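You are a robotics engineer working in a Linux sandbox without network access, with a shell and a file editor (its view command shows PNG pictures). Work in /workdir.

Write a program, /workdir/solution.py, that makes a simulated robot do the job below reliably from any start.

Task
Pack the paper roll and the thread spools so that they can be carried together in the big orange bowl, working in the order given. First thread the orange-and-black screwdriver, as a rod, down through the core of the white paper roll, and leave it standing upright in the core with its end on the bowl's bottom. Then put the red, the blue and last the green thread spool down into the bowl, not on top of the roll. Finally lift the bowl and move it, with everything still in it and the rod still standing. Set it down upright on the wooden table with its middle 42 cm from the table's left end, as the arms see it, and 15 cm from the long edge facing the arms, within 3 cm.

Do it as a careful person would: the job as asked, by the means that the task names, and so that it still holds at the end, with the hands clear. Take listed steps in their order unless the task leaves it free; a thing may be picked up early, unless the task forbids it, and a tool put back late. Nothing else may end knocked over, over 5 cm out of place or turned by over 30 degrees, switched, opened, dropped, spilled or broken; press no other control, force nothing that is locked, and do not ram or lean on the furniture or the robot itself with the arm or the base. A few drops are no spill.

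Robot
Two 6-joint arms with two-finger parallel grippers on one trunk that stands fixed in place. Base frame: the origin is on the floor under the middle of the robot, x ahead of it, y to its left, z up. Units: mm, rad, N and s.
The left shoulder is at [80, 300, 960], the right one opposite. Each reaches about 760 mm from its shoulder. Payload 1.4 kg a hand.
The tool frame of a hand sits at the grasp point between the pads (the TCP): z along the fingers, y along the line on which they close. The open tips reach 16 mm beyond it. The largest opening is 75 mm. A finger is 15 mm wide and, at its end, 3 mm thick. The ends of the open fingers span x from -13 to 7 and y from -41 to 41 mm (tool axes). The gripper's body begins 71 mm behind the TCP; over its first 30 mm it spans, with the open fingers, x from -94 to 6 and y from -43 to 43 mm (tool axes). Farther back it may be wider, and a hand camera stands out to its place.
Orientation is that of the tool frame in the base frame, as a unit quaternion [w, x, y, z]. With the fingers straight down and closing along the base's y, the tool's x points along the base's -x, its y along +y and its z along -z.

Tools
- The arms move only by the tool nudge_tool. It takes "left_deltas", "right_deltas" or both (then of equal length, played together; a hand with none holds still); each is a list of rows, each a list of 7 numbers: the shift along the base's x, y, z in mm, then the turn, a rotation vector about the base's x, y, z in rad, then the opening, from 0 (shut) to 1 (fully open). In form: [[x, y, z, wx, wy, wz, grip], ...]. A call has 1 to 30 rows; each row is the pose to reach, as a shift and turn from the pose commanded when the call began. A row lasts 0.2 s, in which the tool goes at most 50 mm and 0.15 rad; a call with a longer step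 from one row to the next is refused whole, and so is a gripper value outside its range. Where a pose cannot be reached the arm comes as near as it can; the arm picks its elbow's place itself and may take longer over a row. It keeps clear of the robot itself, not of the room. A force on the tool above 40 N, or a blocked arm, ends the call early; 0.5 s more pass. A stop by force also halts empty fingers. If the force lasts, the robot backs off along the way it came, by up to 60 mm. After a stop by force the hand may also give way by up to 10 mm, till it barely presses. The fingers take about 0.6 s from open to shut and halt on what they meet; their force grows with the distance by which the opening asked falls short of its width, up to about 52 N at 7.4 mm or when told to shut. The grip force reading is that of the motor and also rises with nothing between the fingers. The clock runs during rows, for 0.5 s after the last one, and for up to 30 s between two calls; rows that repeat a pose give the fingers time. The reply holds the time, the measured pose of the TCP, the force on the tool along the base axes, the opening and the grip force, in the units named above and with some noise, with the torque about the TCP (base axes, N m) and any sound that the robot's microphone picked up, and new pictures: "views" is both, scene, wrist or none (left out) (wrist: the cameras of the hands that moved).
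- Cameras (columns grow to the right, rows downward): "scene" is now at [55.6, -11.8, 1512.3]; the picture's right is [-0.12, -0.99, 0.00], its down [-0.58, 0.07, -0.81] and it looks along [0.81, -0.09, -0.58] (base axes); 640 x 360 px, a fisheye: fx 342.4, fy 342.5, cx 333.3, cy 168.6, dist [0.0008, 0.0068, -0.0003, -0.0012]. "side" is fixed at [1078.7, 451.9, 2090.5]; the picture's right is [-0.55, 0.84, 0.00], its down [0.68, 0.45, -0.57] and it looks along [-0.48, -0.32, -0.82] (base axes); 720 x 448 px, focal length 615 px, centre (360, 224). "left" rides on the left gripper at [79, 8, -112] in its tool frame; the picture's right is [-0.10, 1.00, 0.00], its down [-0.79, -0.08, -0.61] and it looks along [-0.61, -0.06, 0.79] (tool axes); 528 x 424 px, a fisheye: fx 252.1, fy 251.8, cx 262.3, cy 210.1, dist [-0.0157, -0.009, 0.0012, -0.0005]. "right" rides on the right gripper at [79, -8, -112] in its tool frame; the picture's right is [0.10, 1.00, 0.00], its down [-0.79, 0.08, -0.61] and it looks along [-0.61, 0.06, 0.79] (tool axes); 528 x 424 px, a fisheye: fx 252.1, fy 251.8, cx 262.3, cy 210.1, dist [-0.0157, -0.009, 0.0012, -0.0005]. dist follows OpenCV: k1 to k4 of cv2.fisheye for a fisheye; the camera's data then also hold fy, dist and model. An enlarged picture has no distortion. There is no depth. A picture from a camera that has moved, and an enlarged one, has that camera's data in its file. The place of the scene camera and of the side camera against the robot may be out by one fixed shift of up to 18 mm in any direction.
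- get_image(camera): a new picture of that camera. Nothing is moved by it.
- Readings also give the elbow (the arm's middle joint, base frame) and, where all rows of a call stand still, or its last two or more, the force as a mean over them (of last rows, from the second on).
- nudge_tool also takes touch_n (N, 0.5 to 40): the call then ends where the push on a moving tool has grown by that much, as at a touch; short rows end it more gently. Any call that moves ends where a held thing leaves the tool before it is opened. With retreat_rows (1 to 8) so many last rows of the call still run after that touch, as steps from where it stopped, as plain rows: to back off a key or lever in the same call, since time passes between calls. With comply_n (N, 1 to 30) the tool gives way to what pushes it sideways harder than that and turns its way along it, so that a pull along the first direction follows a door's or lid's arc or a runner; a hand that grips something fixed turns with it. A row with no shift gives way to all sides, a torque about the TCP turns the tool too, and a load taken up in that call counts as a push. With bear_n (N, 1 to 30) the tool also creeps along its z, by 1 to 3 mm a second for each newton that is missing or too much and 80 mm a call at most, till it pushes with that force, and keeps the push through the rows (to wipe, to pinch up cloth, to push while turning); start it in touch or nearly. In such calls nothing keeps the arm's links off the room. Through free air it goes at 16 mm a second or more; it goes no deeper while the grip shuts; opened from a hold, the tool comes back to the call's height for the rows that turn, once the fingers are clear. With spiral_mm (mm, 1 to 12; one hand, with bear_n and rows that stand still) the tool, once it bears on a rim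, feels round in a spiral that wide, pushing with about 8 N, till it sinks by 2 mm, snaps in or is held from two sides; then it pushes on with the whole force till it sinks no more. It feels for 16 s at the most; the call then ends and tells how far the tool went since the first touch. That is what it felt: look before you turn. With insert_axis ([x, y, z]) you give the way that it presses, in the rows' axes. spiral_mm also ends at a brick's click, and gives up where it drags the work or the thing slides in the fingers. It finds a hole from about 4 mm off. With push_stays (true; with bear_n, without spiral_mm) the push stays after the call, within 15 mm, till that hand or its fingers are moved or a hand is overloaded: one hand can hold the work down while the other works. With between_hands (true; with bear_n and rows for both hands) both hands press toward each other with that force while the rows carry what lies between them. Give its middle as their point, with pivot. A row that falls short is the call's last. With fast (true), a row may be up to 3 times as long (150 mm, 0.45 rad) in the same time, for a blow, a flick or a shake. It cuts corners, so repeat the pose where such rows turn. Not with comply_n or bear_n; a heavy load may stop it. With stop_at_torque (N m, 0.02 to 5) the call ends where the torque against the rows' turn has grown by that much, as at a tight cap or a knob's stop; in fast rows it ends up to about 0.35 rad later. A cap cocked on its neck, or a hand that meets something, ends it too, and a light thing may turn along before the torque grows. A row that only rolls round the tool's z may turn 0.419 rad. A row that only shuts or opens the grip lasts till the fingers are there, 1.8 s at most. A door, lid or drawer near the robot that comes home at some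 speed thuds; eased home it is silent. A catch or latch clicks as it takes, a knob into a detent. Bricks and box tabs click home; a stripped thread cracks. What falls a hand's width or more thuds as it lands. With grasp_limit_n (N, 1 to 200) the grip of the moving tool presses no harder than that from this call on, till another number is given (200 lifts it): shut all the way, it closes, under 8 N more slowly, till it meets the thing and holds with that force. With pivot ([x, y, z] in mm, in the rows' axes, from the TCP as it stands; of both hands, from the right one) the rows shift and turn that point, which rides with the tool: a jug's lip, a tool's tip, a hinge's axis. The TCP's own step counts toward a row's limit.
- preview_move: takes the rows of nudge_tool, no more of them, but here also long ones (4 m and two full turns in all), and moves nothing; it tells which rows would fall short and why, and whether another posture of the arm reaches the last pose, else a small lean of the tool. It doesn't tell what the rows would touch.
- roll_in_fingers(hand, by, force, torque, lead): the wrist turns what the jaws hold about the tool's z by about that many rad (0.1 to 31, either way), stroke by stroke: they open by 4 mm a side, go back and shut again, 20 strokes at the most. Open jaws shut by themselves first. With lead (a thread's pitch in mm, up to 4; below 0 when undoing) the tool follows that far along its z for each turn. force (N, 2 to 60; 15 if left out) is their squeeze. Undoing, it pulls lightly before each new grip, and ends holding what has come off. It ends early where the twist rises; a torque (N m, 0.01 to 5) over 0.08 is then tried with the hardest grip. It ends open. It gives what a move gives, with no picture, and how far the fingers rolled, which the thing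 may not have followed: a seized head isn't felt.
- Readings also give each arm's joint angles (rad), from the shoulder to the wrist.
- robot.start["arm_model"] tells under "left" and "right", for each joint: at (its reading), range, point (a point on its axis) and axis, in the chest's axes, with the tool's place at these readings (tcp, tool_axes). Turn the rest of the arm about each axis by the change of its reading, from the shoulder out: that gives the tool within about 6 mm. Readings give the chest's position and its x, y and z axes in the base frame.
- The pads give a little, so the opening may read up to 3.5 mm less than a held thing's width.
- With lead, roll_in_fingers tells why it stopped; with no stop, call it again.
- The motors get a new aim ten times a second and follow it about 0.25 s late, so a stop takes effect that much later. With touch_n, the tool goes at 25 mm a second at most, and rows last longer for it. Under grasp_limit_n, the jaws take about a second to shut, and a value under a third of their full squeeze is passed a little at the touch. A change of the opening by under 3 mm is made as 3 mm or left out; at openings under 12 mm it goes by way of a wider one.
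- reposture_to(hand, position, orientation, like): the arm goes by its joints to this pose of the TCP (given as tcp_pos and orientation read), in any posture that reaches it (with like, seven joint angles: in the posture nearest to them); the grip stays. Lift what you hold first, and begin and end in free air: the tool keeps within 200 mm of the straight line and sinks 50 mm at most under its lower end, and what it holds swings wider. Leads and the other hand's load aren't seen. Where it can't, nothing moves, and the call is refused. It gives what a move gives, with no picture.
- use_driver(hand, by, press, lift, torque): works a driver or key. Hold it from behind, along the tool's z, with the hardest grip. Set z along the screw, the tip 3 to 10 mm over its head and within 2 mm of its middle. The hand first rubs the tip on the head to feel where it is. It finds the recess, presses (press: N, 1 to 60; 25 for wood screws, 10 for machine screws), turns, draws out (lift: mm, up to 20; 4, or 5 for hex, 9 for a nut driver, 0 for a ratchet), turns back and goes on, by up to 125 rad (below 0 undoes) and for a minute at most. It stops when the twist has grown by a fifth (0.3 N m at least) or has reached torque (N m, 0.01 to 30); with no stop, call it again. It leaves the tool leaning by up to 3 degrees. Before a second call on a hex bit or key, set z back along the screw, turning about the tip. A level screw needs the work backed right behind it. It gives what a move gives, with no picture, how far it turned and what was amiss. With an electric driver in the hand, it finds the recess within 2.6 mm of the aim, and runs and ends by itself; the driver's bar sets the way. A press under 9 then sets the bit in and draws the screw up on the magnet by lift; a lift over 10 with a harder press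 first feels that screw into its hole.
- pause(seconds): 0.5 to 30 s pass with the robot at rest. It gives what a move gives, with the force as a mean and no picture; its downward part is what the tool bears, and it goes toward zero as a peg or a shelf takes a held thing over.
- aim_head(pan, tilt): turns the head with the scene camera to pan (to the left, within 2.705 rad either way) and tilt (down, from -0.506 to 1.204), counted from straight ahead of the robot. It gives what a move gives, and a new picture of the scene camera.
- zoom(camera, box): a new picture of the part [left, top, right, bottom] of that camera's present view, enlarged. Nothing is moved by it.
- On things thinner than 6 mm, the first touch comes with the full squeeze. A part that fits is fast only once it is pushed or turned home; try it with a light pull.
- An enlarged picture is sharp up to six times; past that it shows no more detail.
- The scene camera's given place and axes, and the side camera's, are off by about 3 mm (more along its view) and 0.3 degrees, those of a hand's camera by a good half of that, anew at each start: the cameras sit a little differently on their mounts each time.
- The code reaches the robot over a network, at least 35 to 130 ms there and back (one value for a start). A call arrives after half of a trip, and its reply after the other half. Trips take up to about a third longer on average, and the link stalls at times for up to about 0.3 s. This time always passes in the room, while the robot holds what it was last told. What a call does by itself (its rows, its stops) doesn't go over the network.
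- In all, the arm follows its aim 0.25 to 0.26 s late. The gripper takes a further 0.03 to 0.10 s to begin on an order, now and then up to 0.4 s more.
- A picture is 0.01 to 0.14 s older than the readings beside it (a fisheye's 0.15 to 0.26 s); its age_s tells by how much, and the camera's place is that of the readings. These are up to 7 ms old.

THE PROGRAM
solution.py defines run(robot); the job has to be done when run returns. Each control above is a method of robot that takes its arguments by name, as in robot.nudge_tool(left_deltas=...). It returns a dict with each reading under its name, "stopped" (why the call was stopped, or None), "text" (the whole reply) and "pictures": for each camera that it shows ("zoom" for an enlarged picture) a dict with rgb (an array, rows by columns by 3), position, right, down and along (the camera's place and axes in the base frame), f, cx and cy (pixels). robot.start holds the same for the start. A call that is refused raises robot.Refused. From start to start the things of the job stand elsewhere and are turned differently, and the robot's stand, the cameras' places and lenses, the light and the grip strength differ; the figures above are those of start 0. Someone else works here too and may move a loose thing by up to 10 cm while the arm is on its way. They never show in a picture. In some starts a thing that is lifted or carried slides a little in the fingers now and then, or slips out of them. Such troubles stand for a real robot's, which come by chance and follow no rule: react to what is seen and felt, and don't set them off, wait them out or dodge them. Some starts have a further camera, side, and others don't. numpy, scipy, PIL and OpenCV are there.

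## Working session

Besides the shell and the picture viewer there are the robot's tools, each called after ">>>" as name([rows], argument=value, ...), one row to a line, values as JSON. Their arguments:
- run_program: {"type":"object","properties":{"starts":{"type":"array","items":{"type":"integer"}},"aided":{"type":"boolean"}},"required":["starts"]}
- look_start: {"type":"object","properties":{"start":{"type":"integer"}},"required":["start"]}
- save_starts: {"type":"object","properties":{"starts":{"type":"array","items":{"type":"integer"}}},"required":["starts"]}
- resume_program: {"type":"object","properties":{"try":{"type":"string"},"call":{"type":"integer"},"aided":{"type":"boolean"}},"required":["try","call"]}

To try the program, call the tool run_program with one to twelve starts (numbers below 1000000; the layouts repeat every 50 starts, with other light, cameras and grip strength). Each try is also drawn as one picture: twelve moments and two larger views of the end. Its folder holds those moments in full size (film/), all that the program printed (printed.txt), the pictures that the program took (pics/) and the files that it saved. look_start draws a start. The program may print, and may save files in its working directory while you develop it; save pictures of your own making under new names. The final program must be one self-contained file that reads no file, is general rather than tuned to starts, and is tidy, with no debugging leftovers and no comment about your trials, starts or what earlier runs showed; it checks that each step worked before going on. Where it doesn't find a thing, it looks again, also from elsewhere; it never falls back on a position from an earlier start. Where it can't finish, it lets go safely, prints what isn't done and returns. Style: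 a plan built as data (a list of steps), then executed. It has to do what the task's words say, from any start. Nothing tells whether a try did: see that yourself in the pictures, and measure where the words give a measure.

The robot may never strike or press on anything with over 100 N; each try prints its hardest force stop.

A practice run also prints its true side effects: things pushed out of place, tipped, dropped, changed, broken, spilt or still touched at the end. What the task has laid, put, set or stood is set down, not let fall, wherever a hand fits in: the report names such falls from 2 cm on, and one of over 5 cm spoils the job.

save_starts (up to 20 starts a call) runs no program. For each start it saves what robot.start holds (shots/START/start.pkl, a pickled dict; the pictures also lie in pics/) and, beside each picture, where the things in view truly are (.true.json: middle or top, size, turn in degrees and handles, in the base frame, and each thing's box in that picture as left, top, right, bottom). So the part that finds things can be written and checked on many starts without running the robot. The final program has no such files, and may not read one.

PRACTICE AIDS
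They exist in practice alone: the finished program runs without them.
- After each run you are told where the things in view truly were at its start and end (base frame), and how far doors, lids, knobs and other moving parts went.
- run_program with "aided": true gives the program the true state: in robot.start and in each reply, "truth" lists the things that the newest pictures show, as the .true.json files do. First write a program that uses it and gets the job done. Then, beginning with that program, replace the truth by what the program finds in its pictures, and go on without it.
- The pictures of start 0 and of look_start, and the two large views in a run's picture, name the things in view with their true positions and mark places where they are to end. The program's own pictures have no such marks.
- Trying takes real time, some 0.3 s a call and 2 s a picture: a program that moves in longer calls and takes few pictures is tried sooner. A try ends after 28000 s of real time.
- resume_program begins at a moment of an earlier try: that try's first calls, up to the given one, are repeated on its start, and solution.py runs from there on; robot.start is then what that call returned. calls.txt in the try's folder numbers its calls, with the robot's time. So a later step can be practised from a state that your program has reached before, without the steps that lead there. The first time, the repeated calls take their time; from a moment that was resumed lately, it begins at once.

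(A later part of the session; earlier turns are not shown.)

```bash
cd /workdir && cp -r src src_v22 && for s in 85 100 102 103 104 105 107 108 109 110 111 113; do echo "== $s"; grep -E "thread_rod>take>(descend|fingers)|thread_rod>take " runs/033_start$s/trace.txt | cut -c1-170 | head -8; done
```

```text
== 85
[36] thread_rod>take zoom right   
[37] thread_rod>take>descend    r:7 p[ 600.6 -300.9  935.3] F[-3.7  0.7  0.2] w55.9 miss [-0.  -1.  -2.6]  
[38] thread_rod>take zoom right   
[39] thread_rod>take>descend    r:4 p[ 604.5 -298.8  923.2] F[-1.4 -0.5  0.9] w55.9 miss [1.1 0.5 1.7]  
[40] thread_rod>take>descend    r:3 p[ 602.3 -299.6  909. ] F[ 3.4 -0.9  1.5] w55.9 miss [-0.9 -0.4 -2.6]  
[41] thread_rod>take>descend    r:2 p[ 602.1 -299.3  908.7] F[5.4 0.  2.6] w55.9 miss [-1.1 -0.   3.2]  
[42] thread_rod>take>fingers    r:2 p[ 602.8 -298.8  908.9] F[ 0.3 -0.6 -0.4] w32.9  
[43] thread_rod>take    r:4 p[ 602.1 -299.8  932.5] F[ 4.5 -0.5 -0.5] w32.9 miss [ -1.1  -1.  -11.2]  
== 100
[36] thread_rod>take zoom right   
[37] thread_rod>take>descend    r:7 p[ 569.6 -209.5  945.8] F[5.6 0.9 1.1] w55.9 miss [ 1.   0.2 -2.7]  
[38] thread_rod>take zoom right   
[39] thread_rod>take>descend    r:3 p[ 569.2 -213.1  928.3] F[7.6 2.7 1.8] w55.9 miss [-1.2  0.  -4.9]  
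[40] thread_rod>take>descend    r:2 p[ 571.  -213.6  923.8] F[6.8 1.6 1.1] w55.9 miss [ 0.6 -0.4  0.6]  
[41] thread_rod>take>descend    r:2 p[ 570.1 -211.9  919.5] F[7.2 0.9 1.9] w55.9 miss [-0.3  1.3  2.3]  
[42] thread_rod>take>fingers    r:2 p[ 570.7 -211.9  919.3] F[3.4 1.9 0.2] w32.7  
[43] thread_rod>take    r:4 p[ 568.4 -212.5  953.9] F[-6.8 -2.2 -2.4] w32.7 miss [-2.6 -0.6 -0.4]  
== 102
[36] thread_rod>take zoom right   
[37] thread_rod>take>descend    r:6 p[ 550.6 -257.1  952.3] F[-2.1  0.1  0.7] w56.0 miss [-0.5 -0.5  5.3]  
[38] thread_rod>take zoom right   
[39] thread_rod>take>descend    r:4 p[ 554.4 -255.7  933.1] F[-3.   0.9  0. ] w56.0 miss [-0.1  0.4 -0.9]  
[40] thread_rod>take>descend    r:3 p[ 556.3 -254.7  925.9] F[-9.1  0.4 -1.3] w56.0 miss [-0.   1.1  1.4]  
[41] thread_rod>take>descend    r:3 p[ 558.7 -257.8  918. ] F[-4.   0.7  0.3] w56.0 miss [ 1.3 -2.2 -0.5]  
[42] thread_rod>take>fingers    r:2 p[ 559.4 -257.5  916.9] F[-3.7  0.2 -0.1] w33.2  
[43] thread_rod>take    r:4 p[ 556.7 -257.2  944.4] F[ 1.6 -0.2 -1.5] w33.2 miss [-3.2  0.3 -7. ]  
== 103
[37] thread_rod>take zoom right   
[38] thread_rod>take>descend    r:6 p[ 528.7 -404.2  942.5] F[ 5.9 -1.3  2.5] w56.1 miss [ 1.4 -0.3 -3.2]  
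[39] thread_rod>take zoom right   
[40] thread_rod>take>descend    r:3 p[ 528.1 -405.6  927.2] F[ 5.4 -1.4  1.6] w56.1 miss [-0.2 -1.1 -2.6]  
[41] thread_rod>take>descend    r:3 p[ 528.7 -403.5  921.4] F[ 6.8 -1.2  1.5] w56.1 miss [0.4 1.  1.5]  
[42] thread_rod>take>descend    r:3 p[ 528.1 -405.6  918.8] F[ 4.9 -0.7  2.3] w56.1 miss [-0.2 -1.1  4.9]  
[43] thread_rod>take>fingers    r:2 p[ 528.3 -404.8  918.9] F[1.5 0.6 0.6] w32.6  
[44] thread_rod>take    r:4 p[ 527.7 -405.4  951.9] F[-6.9  1.6 -3.6] w32.6 miss [-0.8 -0.5 -2. ]  
== 104
[52] thread_rod>take zoom right   
[53] thread_rod>take>descend    r:6 p[ 382.9 -263.7  946.9] F[0.1 0.1 1.6] w56.0 miss [ 1.7 -0.5  1.3]  
[54] thread_rod>take zoom right   
[55] thread_rod>take>descend    r:4 p[ 381.7 -261.8  931.8] F[ 0.9 -0.7  1.8] w56.0 miss [0.  0.8 0.5]  
[56] thread_rod>take>descend    r:3 p[ 382.  -263.7  921.8] F[-0.4  1.2  1. ] w56.0 miss [ 0.4 -1.1  0.4]  
[57] thread_rod>take>descend    r:2 p[ 381.3 -262.3  916.3] F[-0.1 -0.7  3.1] w56.0 miss [-0.3  0.4  0.9]  
[58] thread_rod>take>fingers    r:2 p[ 381.1 -263.1  916.3] F[0.6 0.7 2.9] w32.1  
[59] thread_rod>take    r:4 p[ 377.7 -263.2  944.7] F[-0.3  0.  -2.8] w32.1 miss [-3.5 -0.1 -6.6]  
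== 105
[37] thread_rod>take zoom right   
[38] thread_rod>take>descend    r:6 p[ 427.  -272.3  950.2] F[0.3 0.9 0.9] w56.0 miss [-0.8 -0.3  2.4]  
[39] thread_rod>take zoom right   
[40] thread_rod>take>descend    r:4 p[ 429.7 -275.   934.3] F[0.2 0.6 1.6] w56.0 miss [ 0.6 -1.2  0.5]  
[41] thread_rod>take>descend    r:3 p[ 431.4 -271.7  923.5] F[-0.7  0.2  1.4] w56.0 miss [ 1.4  1.6 -0.4]  
[42] thread_rod>take>descend    r:2 p[ 430.7 -272.8  920.5] F[-0.5  1.1  3.8] w56.0 miss [0.1 0.2 2.6]  
[43] thread_rod>take>fingers    r:2 p[ 430.3 -273.4  919.3] F[1.  1.7 3.7] w33.0  
[44] thread_rod>take    r:4 p[ 429.1 -273.3  949.1] F[ 3.1  3.3 -2.1] w33.0 miss [-1.1  0.1 -5.2]  
== 107
[36] thread_rod>take zoom right   
[37] thread_rod>take>descend    r:7 p[ 529.1 -261.1  951.3] F[-4.6  0.1 -0.6] w56.0 miss [ 2.4 -1.4  1. ]  
[38] thread_rod>take zoom right   
[39] thread_rod>take>descend    r:4 p[ 524.7 -261.5  928.1] F[ 7.7 -0.1  1.8] w56.0 miss [-2.2  1.1 -7.2]  
[40] thread_rod>take>descend    r:2 p[ 526.9 -262.7  925.3] F[7.  1.2 2.1] w56.0 miss [-0.  -0.  -0.3]  
[41] thread_rod>take>descend    r:2 p[ 526.9 -262.6  924.4] F[-4.9  0.7  0.1] w56.0 miss [-0.1  0.1  4.8]  
[42] thread_rod>take>fingers    r:2 p[ 526.7 -262.5  923.8] F[-8.1  0.2  0.5] w32.8  
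[43] thread_rod>take    r:4 p[ 524.9 -263.6  955.9] F[-4.8  0.2 -2.7] w32.8 miss [-1.7 -1.1 -3.1]  
== 108
[37] thread_rod>take zoom right   
[38] thread_rod>take>descend    r:7 p[ 584.6 -291.9  943.5] F[ 0.  -0.6  0.9] w56.0 miss [-0.1 -0.6 -3.1]  
[39] thread_rod>take zoom right   
[40] thread_rod>take>descend    r:3 p[ 586.7 -289.5  934.6] F[ 3.9 -0.4  1.8] w56.0 miss [1.  1.2 2.5]  
[41] thread_rod>take>descend    r:3 p[ 585.3 -291.9  919.9] F[3.  0.1 1.9] w56.0 miss [-0.4 -1.2 -2.2]  
[42] thread_rod>take>descend    r:2 p[ 585.4 -289.5  919.8] F[ 7.  -1.8  3.5] w56.0 miss [-0.2  1.2  3.7]  
[43] thread_rod>take>fingers    r:2 p[ 585.9 -289.7  919.9] F[ 4.9 -1.4  3.1] w33.0  
[44] thread_rod>take    r:4 p[ 584.  -290.6  948.4] F[ 0.3  0.3 -0.7] w33.0 miss [-2.1 -0.9 -6.5]  
== 109
[37] thread_rod>take zoom right   
[38] thread_rod>take>descend    r:7 p[ 512.5 -382.2  947. ] F[ 0.1 -0.3  1.1] w55.9 miss [ 2.  -0.3  1.8]  
[39] thread_rod>take zoom right   
[40] thread_rod>take>descend    r:4 p[ 510.9 -382.5  931.6] F[0.  1.  1.6] w55.9 miss [0.3 0.1 0.9]  
[41] thread_rod>take>descend    r:3 p[ 511.3 -382.5  919.4] F[0.2 0.1 1.4] w55.9 miss [ 0.8  0.1 -1.3]  
[42] thread_rod>take>descend    r:2 p[ 511.  -383.3  916.4] F[0.6 0.2 2.5] w55.9 miss [ 0.5 -0.7  1.7]  
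[43] thread_rod>take>fingers    r:2 p[ 511.1 -383.3  916.4] F[ 0.8 -1.1  3. ] w32.5  
[44] thread_rod>take    r:4 p[ 507.8 -382.5  940. ] F[-0.1 -0.4 -2.9] w32.5 miss [ -3.5   0.8 -11.4]  
== 110
[36] thread_rod>take zoom right   
[37] thread_rod>take>descend    r:7 p[ 496.2 -309.5  948.4] F[0.2 0.9 1.7] w56.0 miss [1.9 1.1 1.8]  
[38] thread_rod>take zoom right   
[39] thread_rod>take>descend    r:4 p[ 497.9 -310.   931.9] F[-0.1  0.3  1.5] w56.0 miss [-0.8  0.8  0.2]  
[40] thread_rod>take>descend    r:3 p[ 500.4 -310.6  921.7] F[-0.1  1.   0.8] w56.0 miss [ 1.   0.8 -0.1]  
[41] thread_rod>take>descend    r:2 p[ 500.1 -311.6  915. ] F[4.4 0.  2.8] w55.8 miss [ 0.3  0.1 -0.7]  
[42] thread_rod>take>fingers    r:2 p[ 500.2 -312.4  915.2] F[1.1 0.3 1.1] w33.4  
[43] thread_rod>take    r:4 p[ 496.8 -312.3  943.8] F[-4.4 -0.1 -2.7] w33.4 miss [-3.6  0.  -6.9]  
== 111
[37] thread_rod>take zoom right   
[38] thread_rod>take>descend    r:7 p[ 478.1 -364.6  952.2] F[ 0.1 -0.1  1.9] w56.0 miss [1.4 0.3 0.4]  
[39] thread_rod>take zoom right   
[40] thread_rod>take>descend    r:4 p[ 476.4 -366.1  936.9] F[0.7 0.9 1.2] w56.0 miss [0.8 1.  0.3]  
[41] thread_rod>take>descend    r:3 p[ 475.4 -368.1  926.1] F[-0.3  0.6  1.5] w56.0 miss [-0.2 -1.  -0.6]  
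[42] thread_rod>take>descend    r:2 p[ 475.4 -367.3  923.8] F[1.  1.3 3.9] w56.0 miss [-0.2 -0.2  3.1]  
[43] thread_rod>take>fingers    r:2 p[ 475.5 -367.6  923.8] F[0.6 1.7 4.8] w32.8  
[44] thread_rod>take    r:4 p[ 472.2 -367.6  950.2] F[ 0.9  0.8 -2.3] w32.8 miss [-3.3 -0.  -8.4]  
== 113
[37] thread_rod>take zoom right   
[38] thread_rod>take>descend    r:8 p[ 569.1 -449.4  942. ] F[-3.5  1.6  0.9] w56.0 miss [-1.1 -0.9  0.3]  
[39] thread_rod>take zoom right   
[40] thread_rod>take>descend    r:4 p[ 572.5 -450.4  926. ] F[-6.2  2.4 -1. ] w56.0 miss [ 0.5  0.6 -1.8]  
[41] thread_rod>take>descend    r:3 p[ 574.  -451.   919.5] F[-2.9  1.8  0.9] w56.0 miss [0.1 0.4 1.5]  
[42] thread_rod>take>descend    r:3 p[ 574.3 -451.1  919.1] F[-6.5  2.6  1. ] w56.0 miss [-0.7  0.5  6.9]  
[43] thread_rod>take>fingers    r:2 p[ 575.5 -451.6  916.6] F[0.2 1.7 2.9] w31.5  
[44] thread_rod>take    r:4 p[ 575.5 -451.6  936.1] F[13.9 -2.4  1.7] w31.5 miss [ -0.5   0.1 -15.1]  
```

View /workdir/runs/033_start104/film.png

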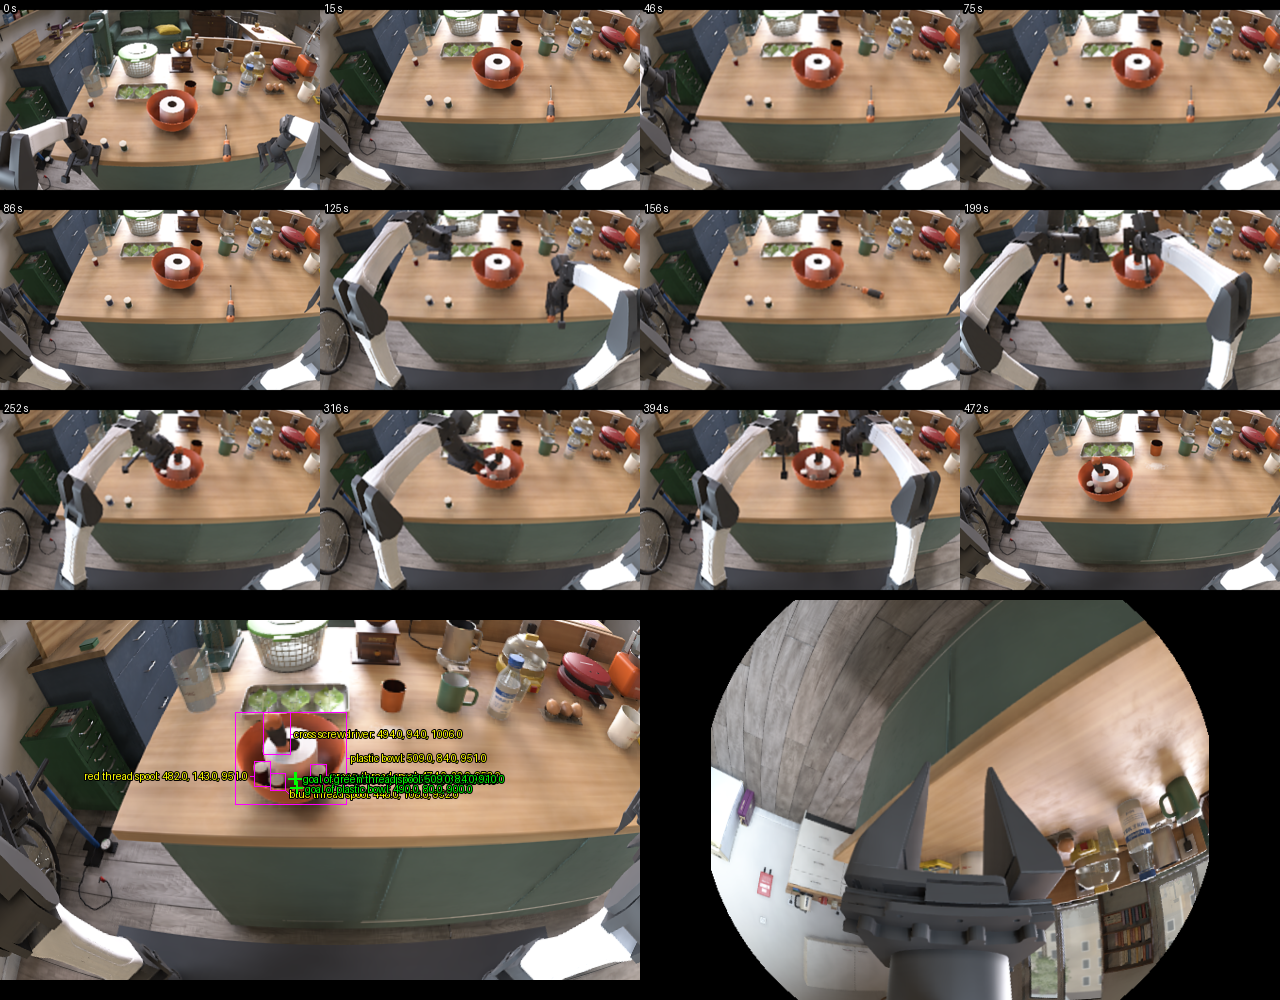

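>>> run_program(starts=[114,115,116,117,118,119,120,121,122,123,124,125])

```text
start 114: the program ran to its end; ended at 427 s after 202 calls; force stops 0; side effects: none; picture: runs/034_start114/film.png
truly, at the start (base frame, mm): cross screwdriver middle [473.0, -250.0, 915.0], turned 149.0 degrees; mixbowl top [500.0, -28.0, 907.0], turned 90.0 degrees; red thread spool middle [504.0, 300.0, 922.0], turned -79.0 degrees; plastic bowl middle [500.0, -28.0, 951.0], turned 90.0 degrees; blue thread spool middle [517.0, 221.0, 922.0], turned 165.0 degrees; green thread spool middle [375.0, 182.0, 922.0], turned -135.0 degrees; table edge top [485.0, -400.0, 900.0], turned 90.0 degrees; toilet roll middle [500.0, -28.0, 956.0], turned 90.0 degrees; green mug middle [704.0, -326.0, 945.0], turned -110.0 degrees; lettuce leaf middle [700.0, 212.0, 915.0], turned 94.0 degrees; whole milk bottle middle [690.0, -458.0, 994.0], turned -90.0 degrees; water jug middle [718.0, 383.0, 980.0], turned -95.0 degrees; salad dish middle [700.0, 122.0, 912.0], turned 90.0 degrees; lettuce leaf middle [700.0, 122.0, 915.0], turned 90.0 degrees
truly, at the end (base frame, mm): cross screwdriver middle [508.0, 124.0, 1007.0], turned 165.0 degrees; mixbowl top [495.0, 121.0, 907.0], turned 85.0 degrees; red thread spool middle [441.0, 160.0, 952.0], turned -45.0 degrees; plastic bowl middle [495.0, 121.0, 951.0], turned 85.0 degrees; blue thread spool middle [483.0, 186.0, 953.0], turned 146.0 degrees; green thread spool middle [430.0, 107.0, 951.0], turned -28.0 degrees; table edge top [485.0, -400.0, 900.0], turned 90.0 degrees; lid middle [690.0, -458.0, 1083.0], turned -90.0 degrees
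[36] stand the screwdriver in the roll's core: it is no longer where it was
[202] Done.

start 115: the program ran to its end; ended at 399 s after 200 calls; force stops 0; side effects: none; picture: runs/034_start115/film.png
truly, at the start (base frame, mm): cross screwdriver middle [442.0, -319.0, 915.0], turned -177.0 degrees; mixbowl top [500.0, -100.0, 907.0], turned 90.0 degrees; red thread spool middle [583.0, 253.0, 922.0], turned -54.0 degrees; plastic bowl middle [500.0, -100.0, 951.0], turned 90.0 degrees; blue thread spool middle [533.0, 140.0, 922.0], turned -52.0 degrees; green thread spool middle [474.0, 163.0, 922.0], turned -58.0 degrees; table edge top [485.0, -550.0, 900.0], turned 90.0 degrees; water jug middle [718.0, 311.0, 980.0], turned -95.0 degrees; lettuce leaf middle [700.0, 140.0, 915.0], turned 94.0 degrees; whole milk bottle middle [690.0, -530.0, 994.0], turned -90.0 degrees; toilet roll middle [500.0, -100.0, 956.0], turned 90.0 degrees
truly, at the end (base frame, mm): cross screwdriver middle [513.0, -19.0, 1007.0], turned -157.0 degrees; mixbowl top [504.0, -20.0, 907.0], turned 87.0 degrees; red thread spool middle [457.0, 27.0, 951.0], turned -101.0 degrees; plastic bowl middle [504.0, -20.0, 951.0], turned 87.0 degrees; blue thread spool middle [499.0, 47.0, 954.0], turned -85.0 degrees; green thread spool middle [439.0, -6.0, 952.0], turned 7.0 degrees; table edge top [485.0, -550.0, 900.0], turned 90.0 degrees; lid middle [690.0, -530.0, 1083.0], turned -90.0 degrees
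[36] stand the screwdriver in the roll's core: it is no longer where it was
[200] Done.

start 116: the program ran to its end; ended at 339 s after 184 calls; force stops 0; side effects: none; picture: runs/034_start116/film.png
truly, at the start (base frame, mm): cross screwdriver middle [487.0, -293.0, 915.0], turned 85.0 degrees; mixbowl top [600.0, -12.0, 907.0], turned 90.0 degrees; red thread spool middle [619.0, 307.0, 922.0], turned 122.0 degrees; plastic bowl middle [600.0, -12.0, 951.0], turned 90.0 degrees; blue thread spool middle [564.0, 146.0, 922.0], turned -88.0 degrees; green thread spool middle [491.0, 233.0, 922.0], turned -9.0 degrees; table edge top [585.0, -350.0, 900.0], turned 90.0 degrees; toilet roll middle [600.0, -12.0, 956.0], turned 90.0 degrees; whole milk bottle middle [790.0, -442.0, 994.0], turned -90.0 degrees
truly, at the end (base frame, mm): cross screwdriver middle [612.0, 167.0, 1007.0], turned 158.0 degrees; mixbowl top [600.0, 176.0, 907.0], turned 94.0 degrees; red thread spool middle [540.0, 204.0, 954.0], turned 131.0 degrees; plastic bowl middle [600.0, 176.0, 951.0], turned 94.0 degrees; blue thread spool middle [568.0, 233.0, 951.0], turned -81.0 degrees; green thread spool middle [534.0, 164.0, 954.0], turned 76.0 degrees; table edge top [585.0, -350.0, 900.0], turned 90.0 degrees
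[184] Done.

start 117: the program ran to its end; ended at 398 s after 210 calls; force stops 0; side effects: none; picture: runs/034_start117/film.png
truly, at the start (base frame, mm): cross screwdriver middle [451.0, -474.0, 915.0], turned -97.0 degrees; mixbowl top [500.0, -156.0, 907.0], turned 90.0 degrees; red thread spool middle [569.0, 275.0, 922.0], turned -125.0 degrees; plastic bowl middle [500.0, -156.0, 951.0], turned 90.0 degrees; blue thread spool middle [526.0, 205.0, 922.0], turned 2.0 degrees; green thread spool middle [417.0, 78.0, 922.0], turned -99.0 degrees; table edge top [485.0, -500.0, 900.0], turned 90.0 degrees; whole milk bottle middle [690.0, -586.0, 994.0], turned -90.0 degrees; green mug middle [704.0, -454.0, 945.0], turned -110.0 degrees; water jug middle [718.0, 255.0, 980.0], turned -95.0 degrees; lid middle [690.0, -586.0, 1083.0], turned -90.0 degrees; toilet roll middle [500.0, -156.0, 956.0], turned 90.0 degrees
truly, at the end (base frame, mm): cross screwdriver middle [515.0, 24.0, 1007.0], turned 164.0 degrees; mixbowl top [503.0, 32.0, 907.0], turned 90.0 degrees; red thread spool middle [457.0, 77.0, 950.0], turned -156.0 degrees; plastic bowl middle [503.0, 32.0, 951.0], turned 90.0 degrees; blue thread spool middle [490.0, 97.0, 953.0], turned -2.0 degrees; green thread spool middle [438.0, 48.0, 951.0], turned -16.0 degrees; table edge top [485.0, -500.0, 900.0], turned 90.0 degrees; lid middle [690.0, -586.0, 1083.0], turned -90.0 degrees
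[169] carry the bowl to its place: stopped in row 8 (right hand): the held thing left the tool; the commanded pose is now the measured one
[210] Done.

start 118: the program ran to its end; ended at 397 s after 204 calls; force stops 0; side effects: none; picture: runs/034_start118/film.png
truly, at the start (base frame, mm): cross screwdriver middle [503.0, -345.0, 915.0], turned -98.0 degrees; mixbowl top [500.0, -91.0, 907.0], turned 90.0 degrees; red thread spool middle [543.0, 178.0, 922.0], turned -108.0 degrees; plastic bowl middle [500.0, -91.0, 951.0], turned 90.0 degrees; blue thread spool middle [424.0, 199.0, 922.0], turned -93.0 degrees; green thread spool middle [401.0, 152.0, 922.0], turned -10.0 degrees; table edge top [485.0, -450.0, 900.0], turned 90.0 degrees; water jug middle [718.0, 320.0, 980.0], turned -95.0 degrees; lettuce leaf middle [700.0, 149.0, 915.0], turned 94.0 degrees; whole milk bottle middle [690.0, -521.0, 994.0], turned -90.0 degrees; toilet roll middle [500.0, -91.0, 956.0], turned 90.0 degrees
truly, at the end (base frame, mm): cross screwdriver middle [509.0, 87.0, 1007.0], turned -167.0 degrees; mixbowl top [497.0, 82.0, 907.0], turned 89.0 degrees; red thread spool middle [445.0, 124.0, 952.0], turned -81.0 degrees; plastic bowl middle [497.0, 82.0, 951.0], turned 89.0 degrees; blue thread spool middle [488.0, 148.0, 953.0], turned -92.0 degrees; green thread spool middle [430.0, 80.0, 954.0], turned 74.0 degrees; table edge top [485.0, -450.0, 900.0], turned 90.0 degrees; lid middle [690.0, -521.0, 1083.0], turned -90.0 degrees; whole milk bottle middle [690.0, -521.0, 994.0], turned -90.0 degrees
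[204] Done.

start 119: the program ran to its end; ended at 380 s after 202 calls; force stops 0; side effects: none; picture: runs/034_start119/film.png
truly, at the start (base frame, mm): cross screwdriver middle [578.0, -343.0, 915.0], turned -17.0 degrees; mixbowl top [550.0, -65.0, 907.0], turned 90.0 degrees; red thread spool middle [627.0, 162.0, 922.0], turned -122.0 degrees; plastic bowl middle [550.0, -65.0, 951.0], turned 90.0 degrees; blue thread spool middle [478.0, 305.0, 922.0], turned 176.0 degrees; green thread spool middle [434.0, 119.0, 922.0], turned -3.0 degrees; table edge top [535.0, -400.0, 900.0], turned 90.0 degrees; toilet roll middle [550.0, -65.0, 956.0], turned 90.0 degrees
truly, at the end (base frame, mm): cross screwdriver middle [565.0, 116.0, 1007.0], turned 139.0 degrees; mixbowl top [555.0, 125.0, 907.0], turned 89.0 degrees; red thread spool middle [504.0, 168.0, 952.0], turned -123.0 degrees; plastic bowl middle [555.0, 125.0, 951.0], turned 89.0 degrees; blue thread spool middle [488.0, 128.0, 954.0], turned -121.0 degrees; green thread spool middle [542.0, 190.0, 954.0], turned 25.0 degrees; table edge top [535.0, -400.0, 900.0], turned 90.0 degrees
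[202] Done.

start 120: the program ran to its end; ended at 366 s after 188 calls; force stops 0; side effects: none; picture: runs/034_start120/film.png
truly, at the start (base frame, mm): cross screwdriver middle [481.0, -344.0, 915.0], turned 88.0 degrees; mixbowl top [500.0, -114.0, 907.0], turned 90.0 degrees; red thread spool middle [478.0, 303.0, 922.0], turned 98.0 degrees; plastic bowl middle [500.0, -114.0, 951.0], turned 90.0 degrees; blue thread spool middle [564.0, 106.0, 922.0], turned 147.0 degrees; green thread spool middle [546.0, 213.0, 922.0], turned 166.0 degrees; table edge top [485.0, -550.0, 900.0], turned 90.0 degrees; water jug middle [718.0, 297.0, 980.0], turned -95.0 degrees; lettuce leaf middle [700.0, 126.0, 915.0], turned 94.0 degrees
truly, at the end (base frame, mm): cross screwdriver middle [517.0, -24.0, 1006.0], turned 121.0 degrees; mixbowl top [498.0, -19.0, 907.0], turned 90.0 degrees; red thread spool middle [449.0, 25.0, 950.0], turned 118.0 degrees; plastic bowl middle [498.0, -19.0, 951.0], turned 90.0 degrees; blue thread spool middle [485.0, 46.0, 953.0], turned 88.0 degrees; green thread spool middle [432.0, -18.0, 954.0], turned -142.0 degrees; table edge top [485.0, -550.0, 900.0], turned 90.0 degrees
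[39] stand the screwdriver in the roll's core: it is no longer where it was
[188] Done.

start 121: the program ran to its end; ended at 443 s after 220 calls; force stops 0; side effects: none; picture: runs/034_start121/film.png
truly, at the start (base frame, mm): cross screwdriver middle [495.0, -267.0, 915.0], turned 3.0 degrees; mixbowl top [500.0, -99.0, 907.0], turned 90.0 degrees; red thread spool middle [618.0, 304.0, 922.0], turned -41.0 degrees; plastic bowl middle [500.0, -99.0, 951.0], turned 90.0 degrees; blue thread spool middle [570.0, 132.0, 922.0], turned 169.0 degrees; green thread spool middle [480.0, 225.0, 922.0], turned -79.0 degrees; table edge top [485.0, -450.0, 900.0], turned 90.0 degrees; toilet roll middle [500.0, -99.0, 956.0], turned 90.0 degrees; green mug middle [704.0, -397.0, 945.0], turned -110.0 degrees; water jug middle [718.0, 312.0, 980.0], turned -95.0 degrees; lettuce leaf middle [700.0, 141.0, 915.0], turned 94.0 degrees
truly, at the end (base frame, mm): cross screwdriver middle [512.0, 70.0, 1007.0], turned 158.0 degrees; mixbowl top [501.0, 80.0, 907.0], turned 86.0 degrees; red thread spool middle [453.0, 126.0, 951.0], turned -73.0 degrees; plastic bowl middle [501.0, 80.0, 951.0], turned 86.0 degrees; blue thread spool middle [496.0, 146.0, 953.0], turned 148.0 degrees; green thread spool middle [435.0, 92.0, 953.0], turned -20.0 degrees; table edge top [485.0, -450.0, 900.0], turned 90.0 degrees; lid middle [690.0, -529.0, 1083.0], turned -90.0 degrees
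truly, parts that move: frother button slides from 0 (shut) to 3 (open) mm: -0 at the start, -0 to -0 on the way, -0 at the end; spinner lid turns from 0 (shut) to 100 (open) degrees: -0 at the start, -0 to -0 on the way, -0 at the end
[184] carry the bowl to its place: the bowl has slid in the fingers
[220] Done.

start 122: the program ran to its end; ended at 398 s after 197 calls; force stops 0; side effects: none; picture: runs/034_start122/film.png
truly, at the start (base frame, mm): cross screwdriver middle [539.0, -176.0, 915.0], turned -5.0 degrees; red thread spool middle [573.0, 407.0, 922.0], turned 137.0 degrees; plastic bowl middle [500.0, -6.0, 951.0], turned 90.0 degrees; blue thread spool middle [494.0, 340.0, 922.0], turned 179.0 degrees; green thread spool middle [403.0, 184.0, 922.0], turned -13.0 degrees; table edge top [485.0, -450.0, 900.0], turned 90.0 degrees; toilet roll middle [500.0, -6.0, 956.0], turned 90.0 degrees; lettuce leaf middle [700.0, 234.0, 915.0], turned 94.0 degrees; green mug middle [704.0, -304.0, 945.0], turned -110.0 degrees; whole milk bottle middle [690.0, -436.0, 994.0], turned -90.0 degrees; salad dish middle [700.0, 144.0, 912.0], turned 90.0 degrees; lettuce leaf middle [700.0, 144.0, 915.0], turned 90.0 degrees; water jug middle [718.0, 405.0, 980.0], turned -95.0 degrees
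truly, at the end (base frame, mm): cross screwdriver middle [508.0, 89.0, 1007.0], turned -154.0 degrees; mixbowl top [497.0, 81.0, 907.0], turned 91.0 degrees; red thread spool middle [441.0, 118.0, 952.0], turned 138.0 degrees; plastic bowl middle [497.0, 81.0, 951.0], turned 91.0 degrees; blue thread spool middle [430.0, 73.0, 954.0], turned -112.0 degrees; green thread spool middle [477.0, 145.0, 954.0], turned 2.0 degrees; table edge top [485.0, -450.0, 900.0], turned 90.0 degrees
[197] Done.

start 123: the program ran to its end; ended at 401 s after 200 calls; force stops 0; side effects: none; picture: runs/034_start123/film.png
truly, at the start (base frame, mm): cross screwdriver middle [558.0, -311.0, 915.0], turned 151.0 degrees; mixbowl top [550.0, -70.0, 907.0], turned 90.0 degrees; red thread spool middle [646.0, 378.0, 922.0], turned -110.0 degrees; plastic bowl middle [550.0, -70.0, 951.0], turned 90.0 degrees; blue thread spool middle [593.0, 89.0, 922.0], turned -89.0 degrees; green thread spool middle [486.0, 88.0, 922.0], turned 43.0 degrees; table edge top [535.0, -500.0, 900.0], turned 90.0 degrees; toilet roll middle [550.0, -70.0, 956.0], turned 90.0 degrees
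truly, at the end (base frame, mm): cross screwdriver middle [560.0, 36.0, 1007.0], turned -148.0 degrees; mixbowl top [547.0, 30.0, 907.0], turned 91.0 degrees; red thread spool middle [490.0, 64.0, 953.0], turned -132.0 degrees; plastic bowl middle [547.0, 30.0, 951.0], turned 91.0 degrees; blue thread spool middle [525.0, 95.0, 955.0], turned -92.0 degrees; green thread spool middle [481.0, 19.0, 953.0], turned 136.0 degrees; table edge top [535.0, -500.0, 900.0], turned 90.0 degrees
truly, parts that move: frother button slides from 0 (shut) to 3 (open) mm: -0 at the start, -0 to -0 on the way, -0 at the end
[200] Done.

start 124: the program ran to its end; ended at 420 s after 208 calls; force stops 0; side effects: none; picture: runs/034_start124/film.png
truly, at the start (base frame, mm): cross screwdriver middle [491.0, -366.0, 915.0], turned -164.0 degrees; mixbowl top [500.0, -183.0, 907.0], turned 90.0 degrees; red thread spool middle [597.0, 31.0, 922.0], turned -122.0 degrees; plastic bowl middle [500.0, -183.0, 951.0], turned 90.0 degrees; blue thread spool middle [511.0, 73.0, 922.0], turned 108.0 degrees; green thread spool middle [397.0, 253.0, 922.0], turned -6.0 degrees; table edge top [485.0, -550.0, 900.0], turned 90.0 degrees; whole milk bottle middle [690.0, -613.0, 994.0], turned -90.0 degrees; green mug middle [704.0, -481.0, 945.0], turned -110.0 degrees; water jug middle [718.0, 228.0, 980.0], turned -95.0 degrees; toilet roll middle [500.0, -183.0, 956.0], turned 90.0 degrees; lettuce leaf middle [700.0, 57.0, 915.0], turned 94.0 degrees; lid middle [690.0, -613.0, 1083.0], turned -90.0 degrees
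truly, at the end (base frame, mm): cross screwdriver middle [509.0, -25.0, 1007.0], turned 158.0 degrees; mixbowl top [496.0, -21.0, 907.0], turned 88.0 degrees; red thread spool middle [453.0, 30.0, 953.0], turned -164.0 degrees; plastic bowl middle [496.0, -21.0, 951.0], turned 88.0 degrees; blue thread spool middle [431.0, -34.0, 951.0], turned 98.0 degrees; green thread spool middle [457.0, -74.0, 952.0], turned 6.0 degrees; table edge top [485.0, -550.0, 900.0], turned 90.0 degrees
truly, parts that move: frother button slides from 0 (shut) to 3 (open) mm: -0 at the start, -0 to -0 on the way, -0 at the end; spinner lid turns from 0 (shut) to 100 (open) degrees: -0 at the start, -0 to -0 on the way, -0 at the end; spinner basket turns from 0 (shut) to 360 (open) degrees: 0 at the start, 0 to 0 on the way, 0 at the end
[208] Done.

start 125: the program ran to its end; ended at 473 s after 224 calls; force stops 0; side effects: none; picture: runs/034_start125/film.png
truly, at the start (base frame, mm): cross screwdriver middle [549.0, -216.0, 915.0], turned 157.0 degrees; red thread spool middle [549.0, 364.0, 922.0], turned 145.0 degrees; plastic bowl middle [524.0, 0.0, 951.0], turned 90.0 degrees; blue thread spool middle [543.0, 178.0, 922.0], turned -59.0 degrees; green thread spool middle [537.0, 293.0, 922.0], turned -158.0 degrees; table edge top [435.0, -400.0, 900.0], turned 90.0 degrees; toilet roll middle [524.0, 0.0, 956.0], turned 90.0 degrees; lettuce leaf middle [724.0, 240.0, 915.0], turned 94.0 degrees
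truly, at the end (base frame, mm): cross screwdriver middle [459.0, 138.0, 1007.0], turned -145.0 degrees; mixbowl top [447.0, 129.0, 907.0], turned 93.0 degrees; red thread spool middle [386.0, 157.0, 954.0], turned 174.0 degrees; plastic bowl middle [447.0, 129.0, 951.0], turned 93.0 degrees; blue thread spool middle [417.0, 190.0, 954.0], turned -40.0 degrees; green thread spool middle [385.0, 106.0, 952.0], turned -76.0 degrees; table edge top [435.0, -400.0, 900.0], turned 90.0 degrees; toilet roll middle [448.0, 130.0, 956.0], turned 93.0 degrees
truly, parts that move: frother button slides from 0 (shut) to 3 (open) mm: -0 at the start, -0 to -0 on the way, -0 at the end; spinner lid turns from 0 (shut) to 100 (open) degrees: -0 at the start, -0 to -0 on the way, -0 at the end; spinner basket turns from 0 (shut) to 360 (open) degrees: 0 at the start, 0 to 0 on the way, 0 at the end; spinner crank turns from 0 (shut) to 360 (open) degrees: -0 at the start, -0 to -0 on the way, -0 at the end
[56] stand the screwdriver in the roll's core: it is no longer where it was
[224] Done.
```

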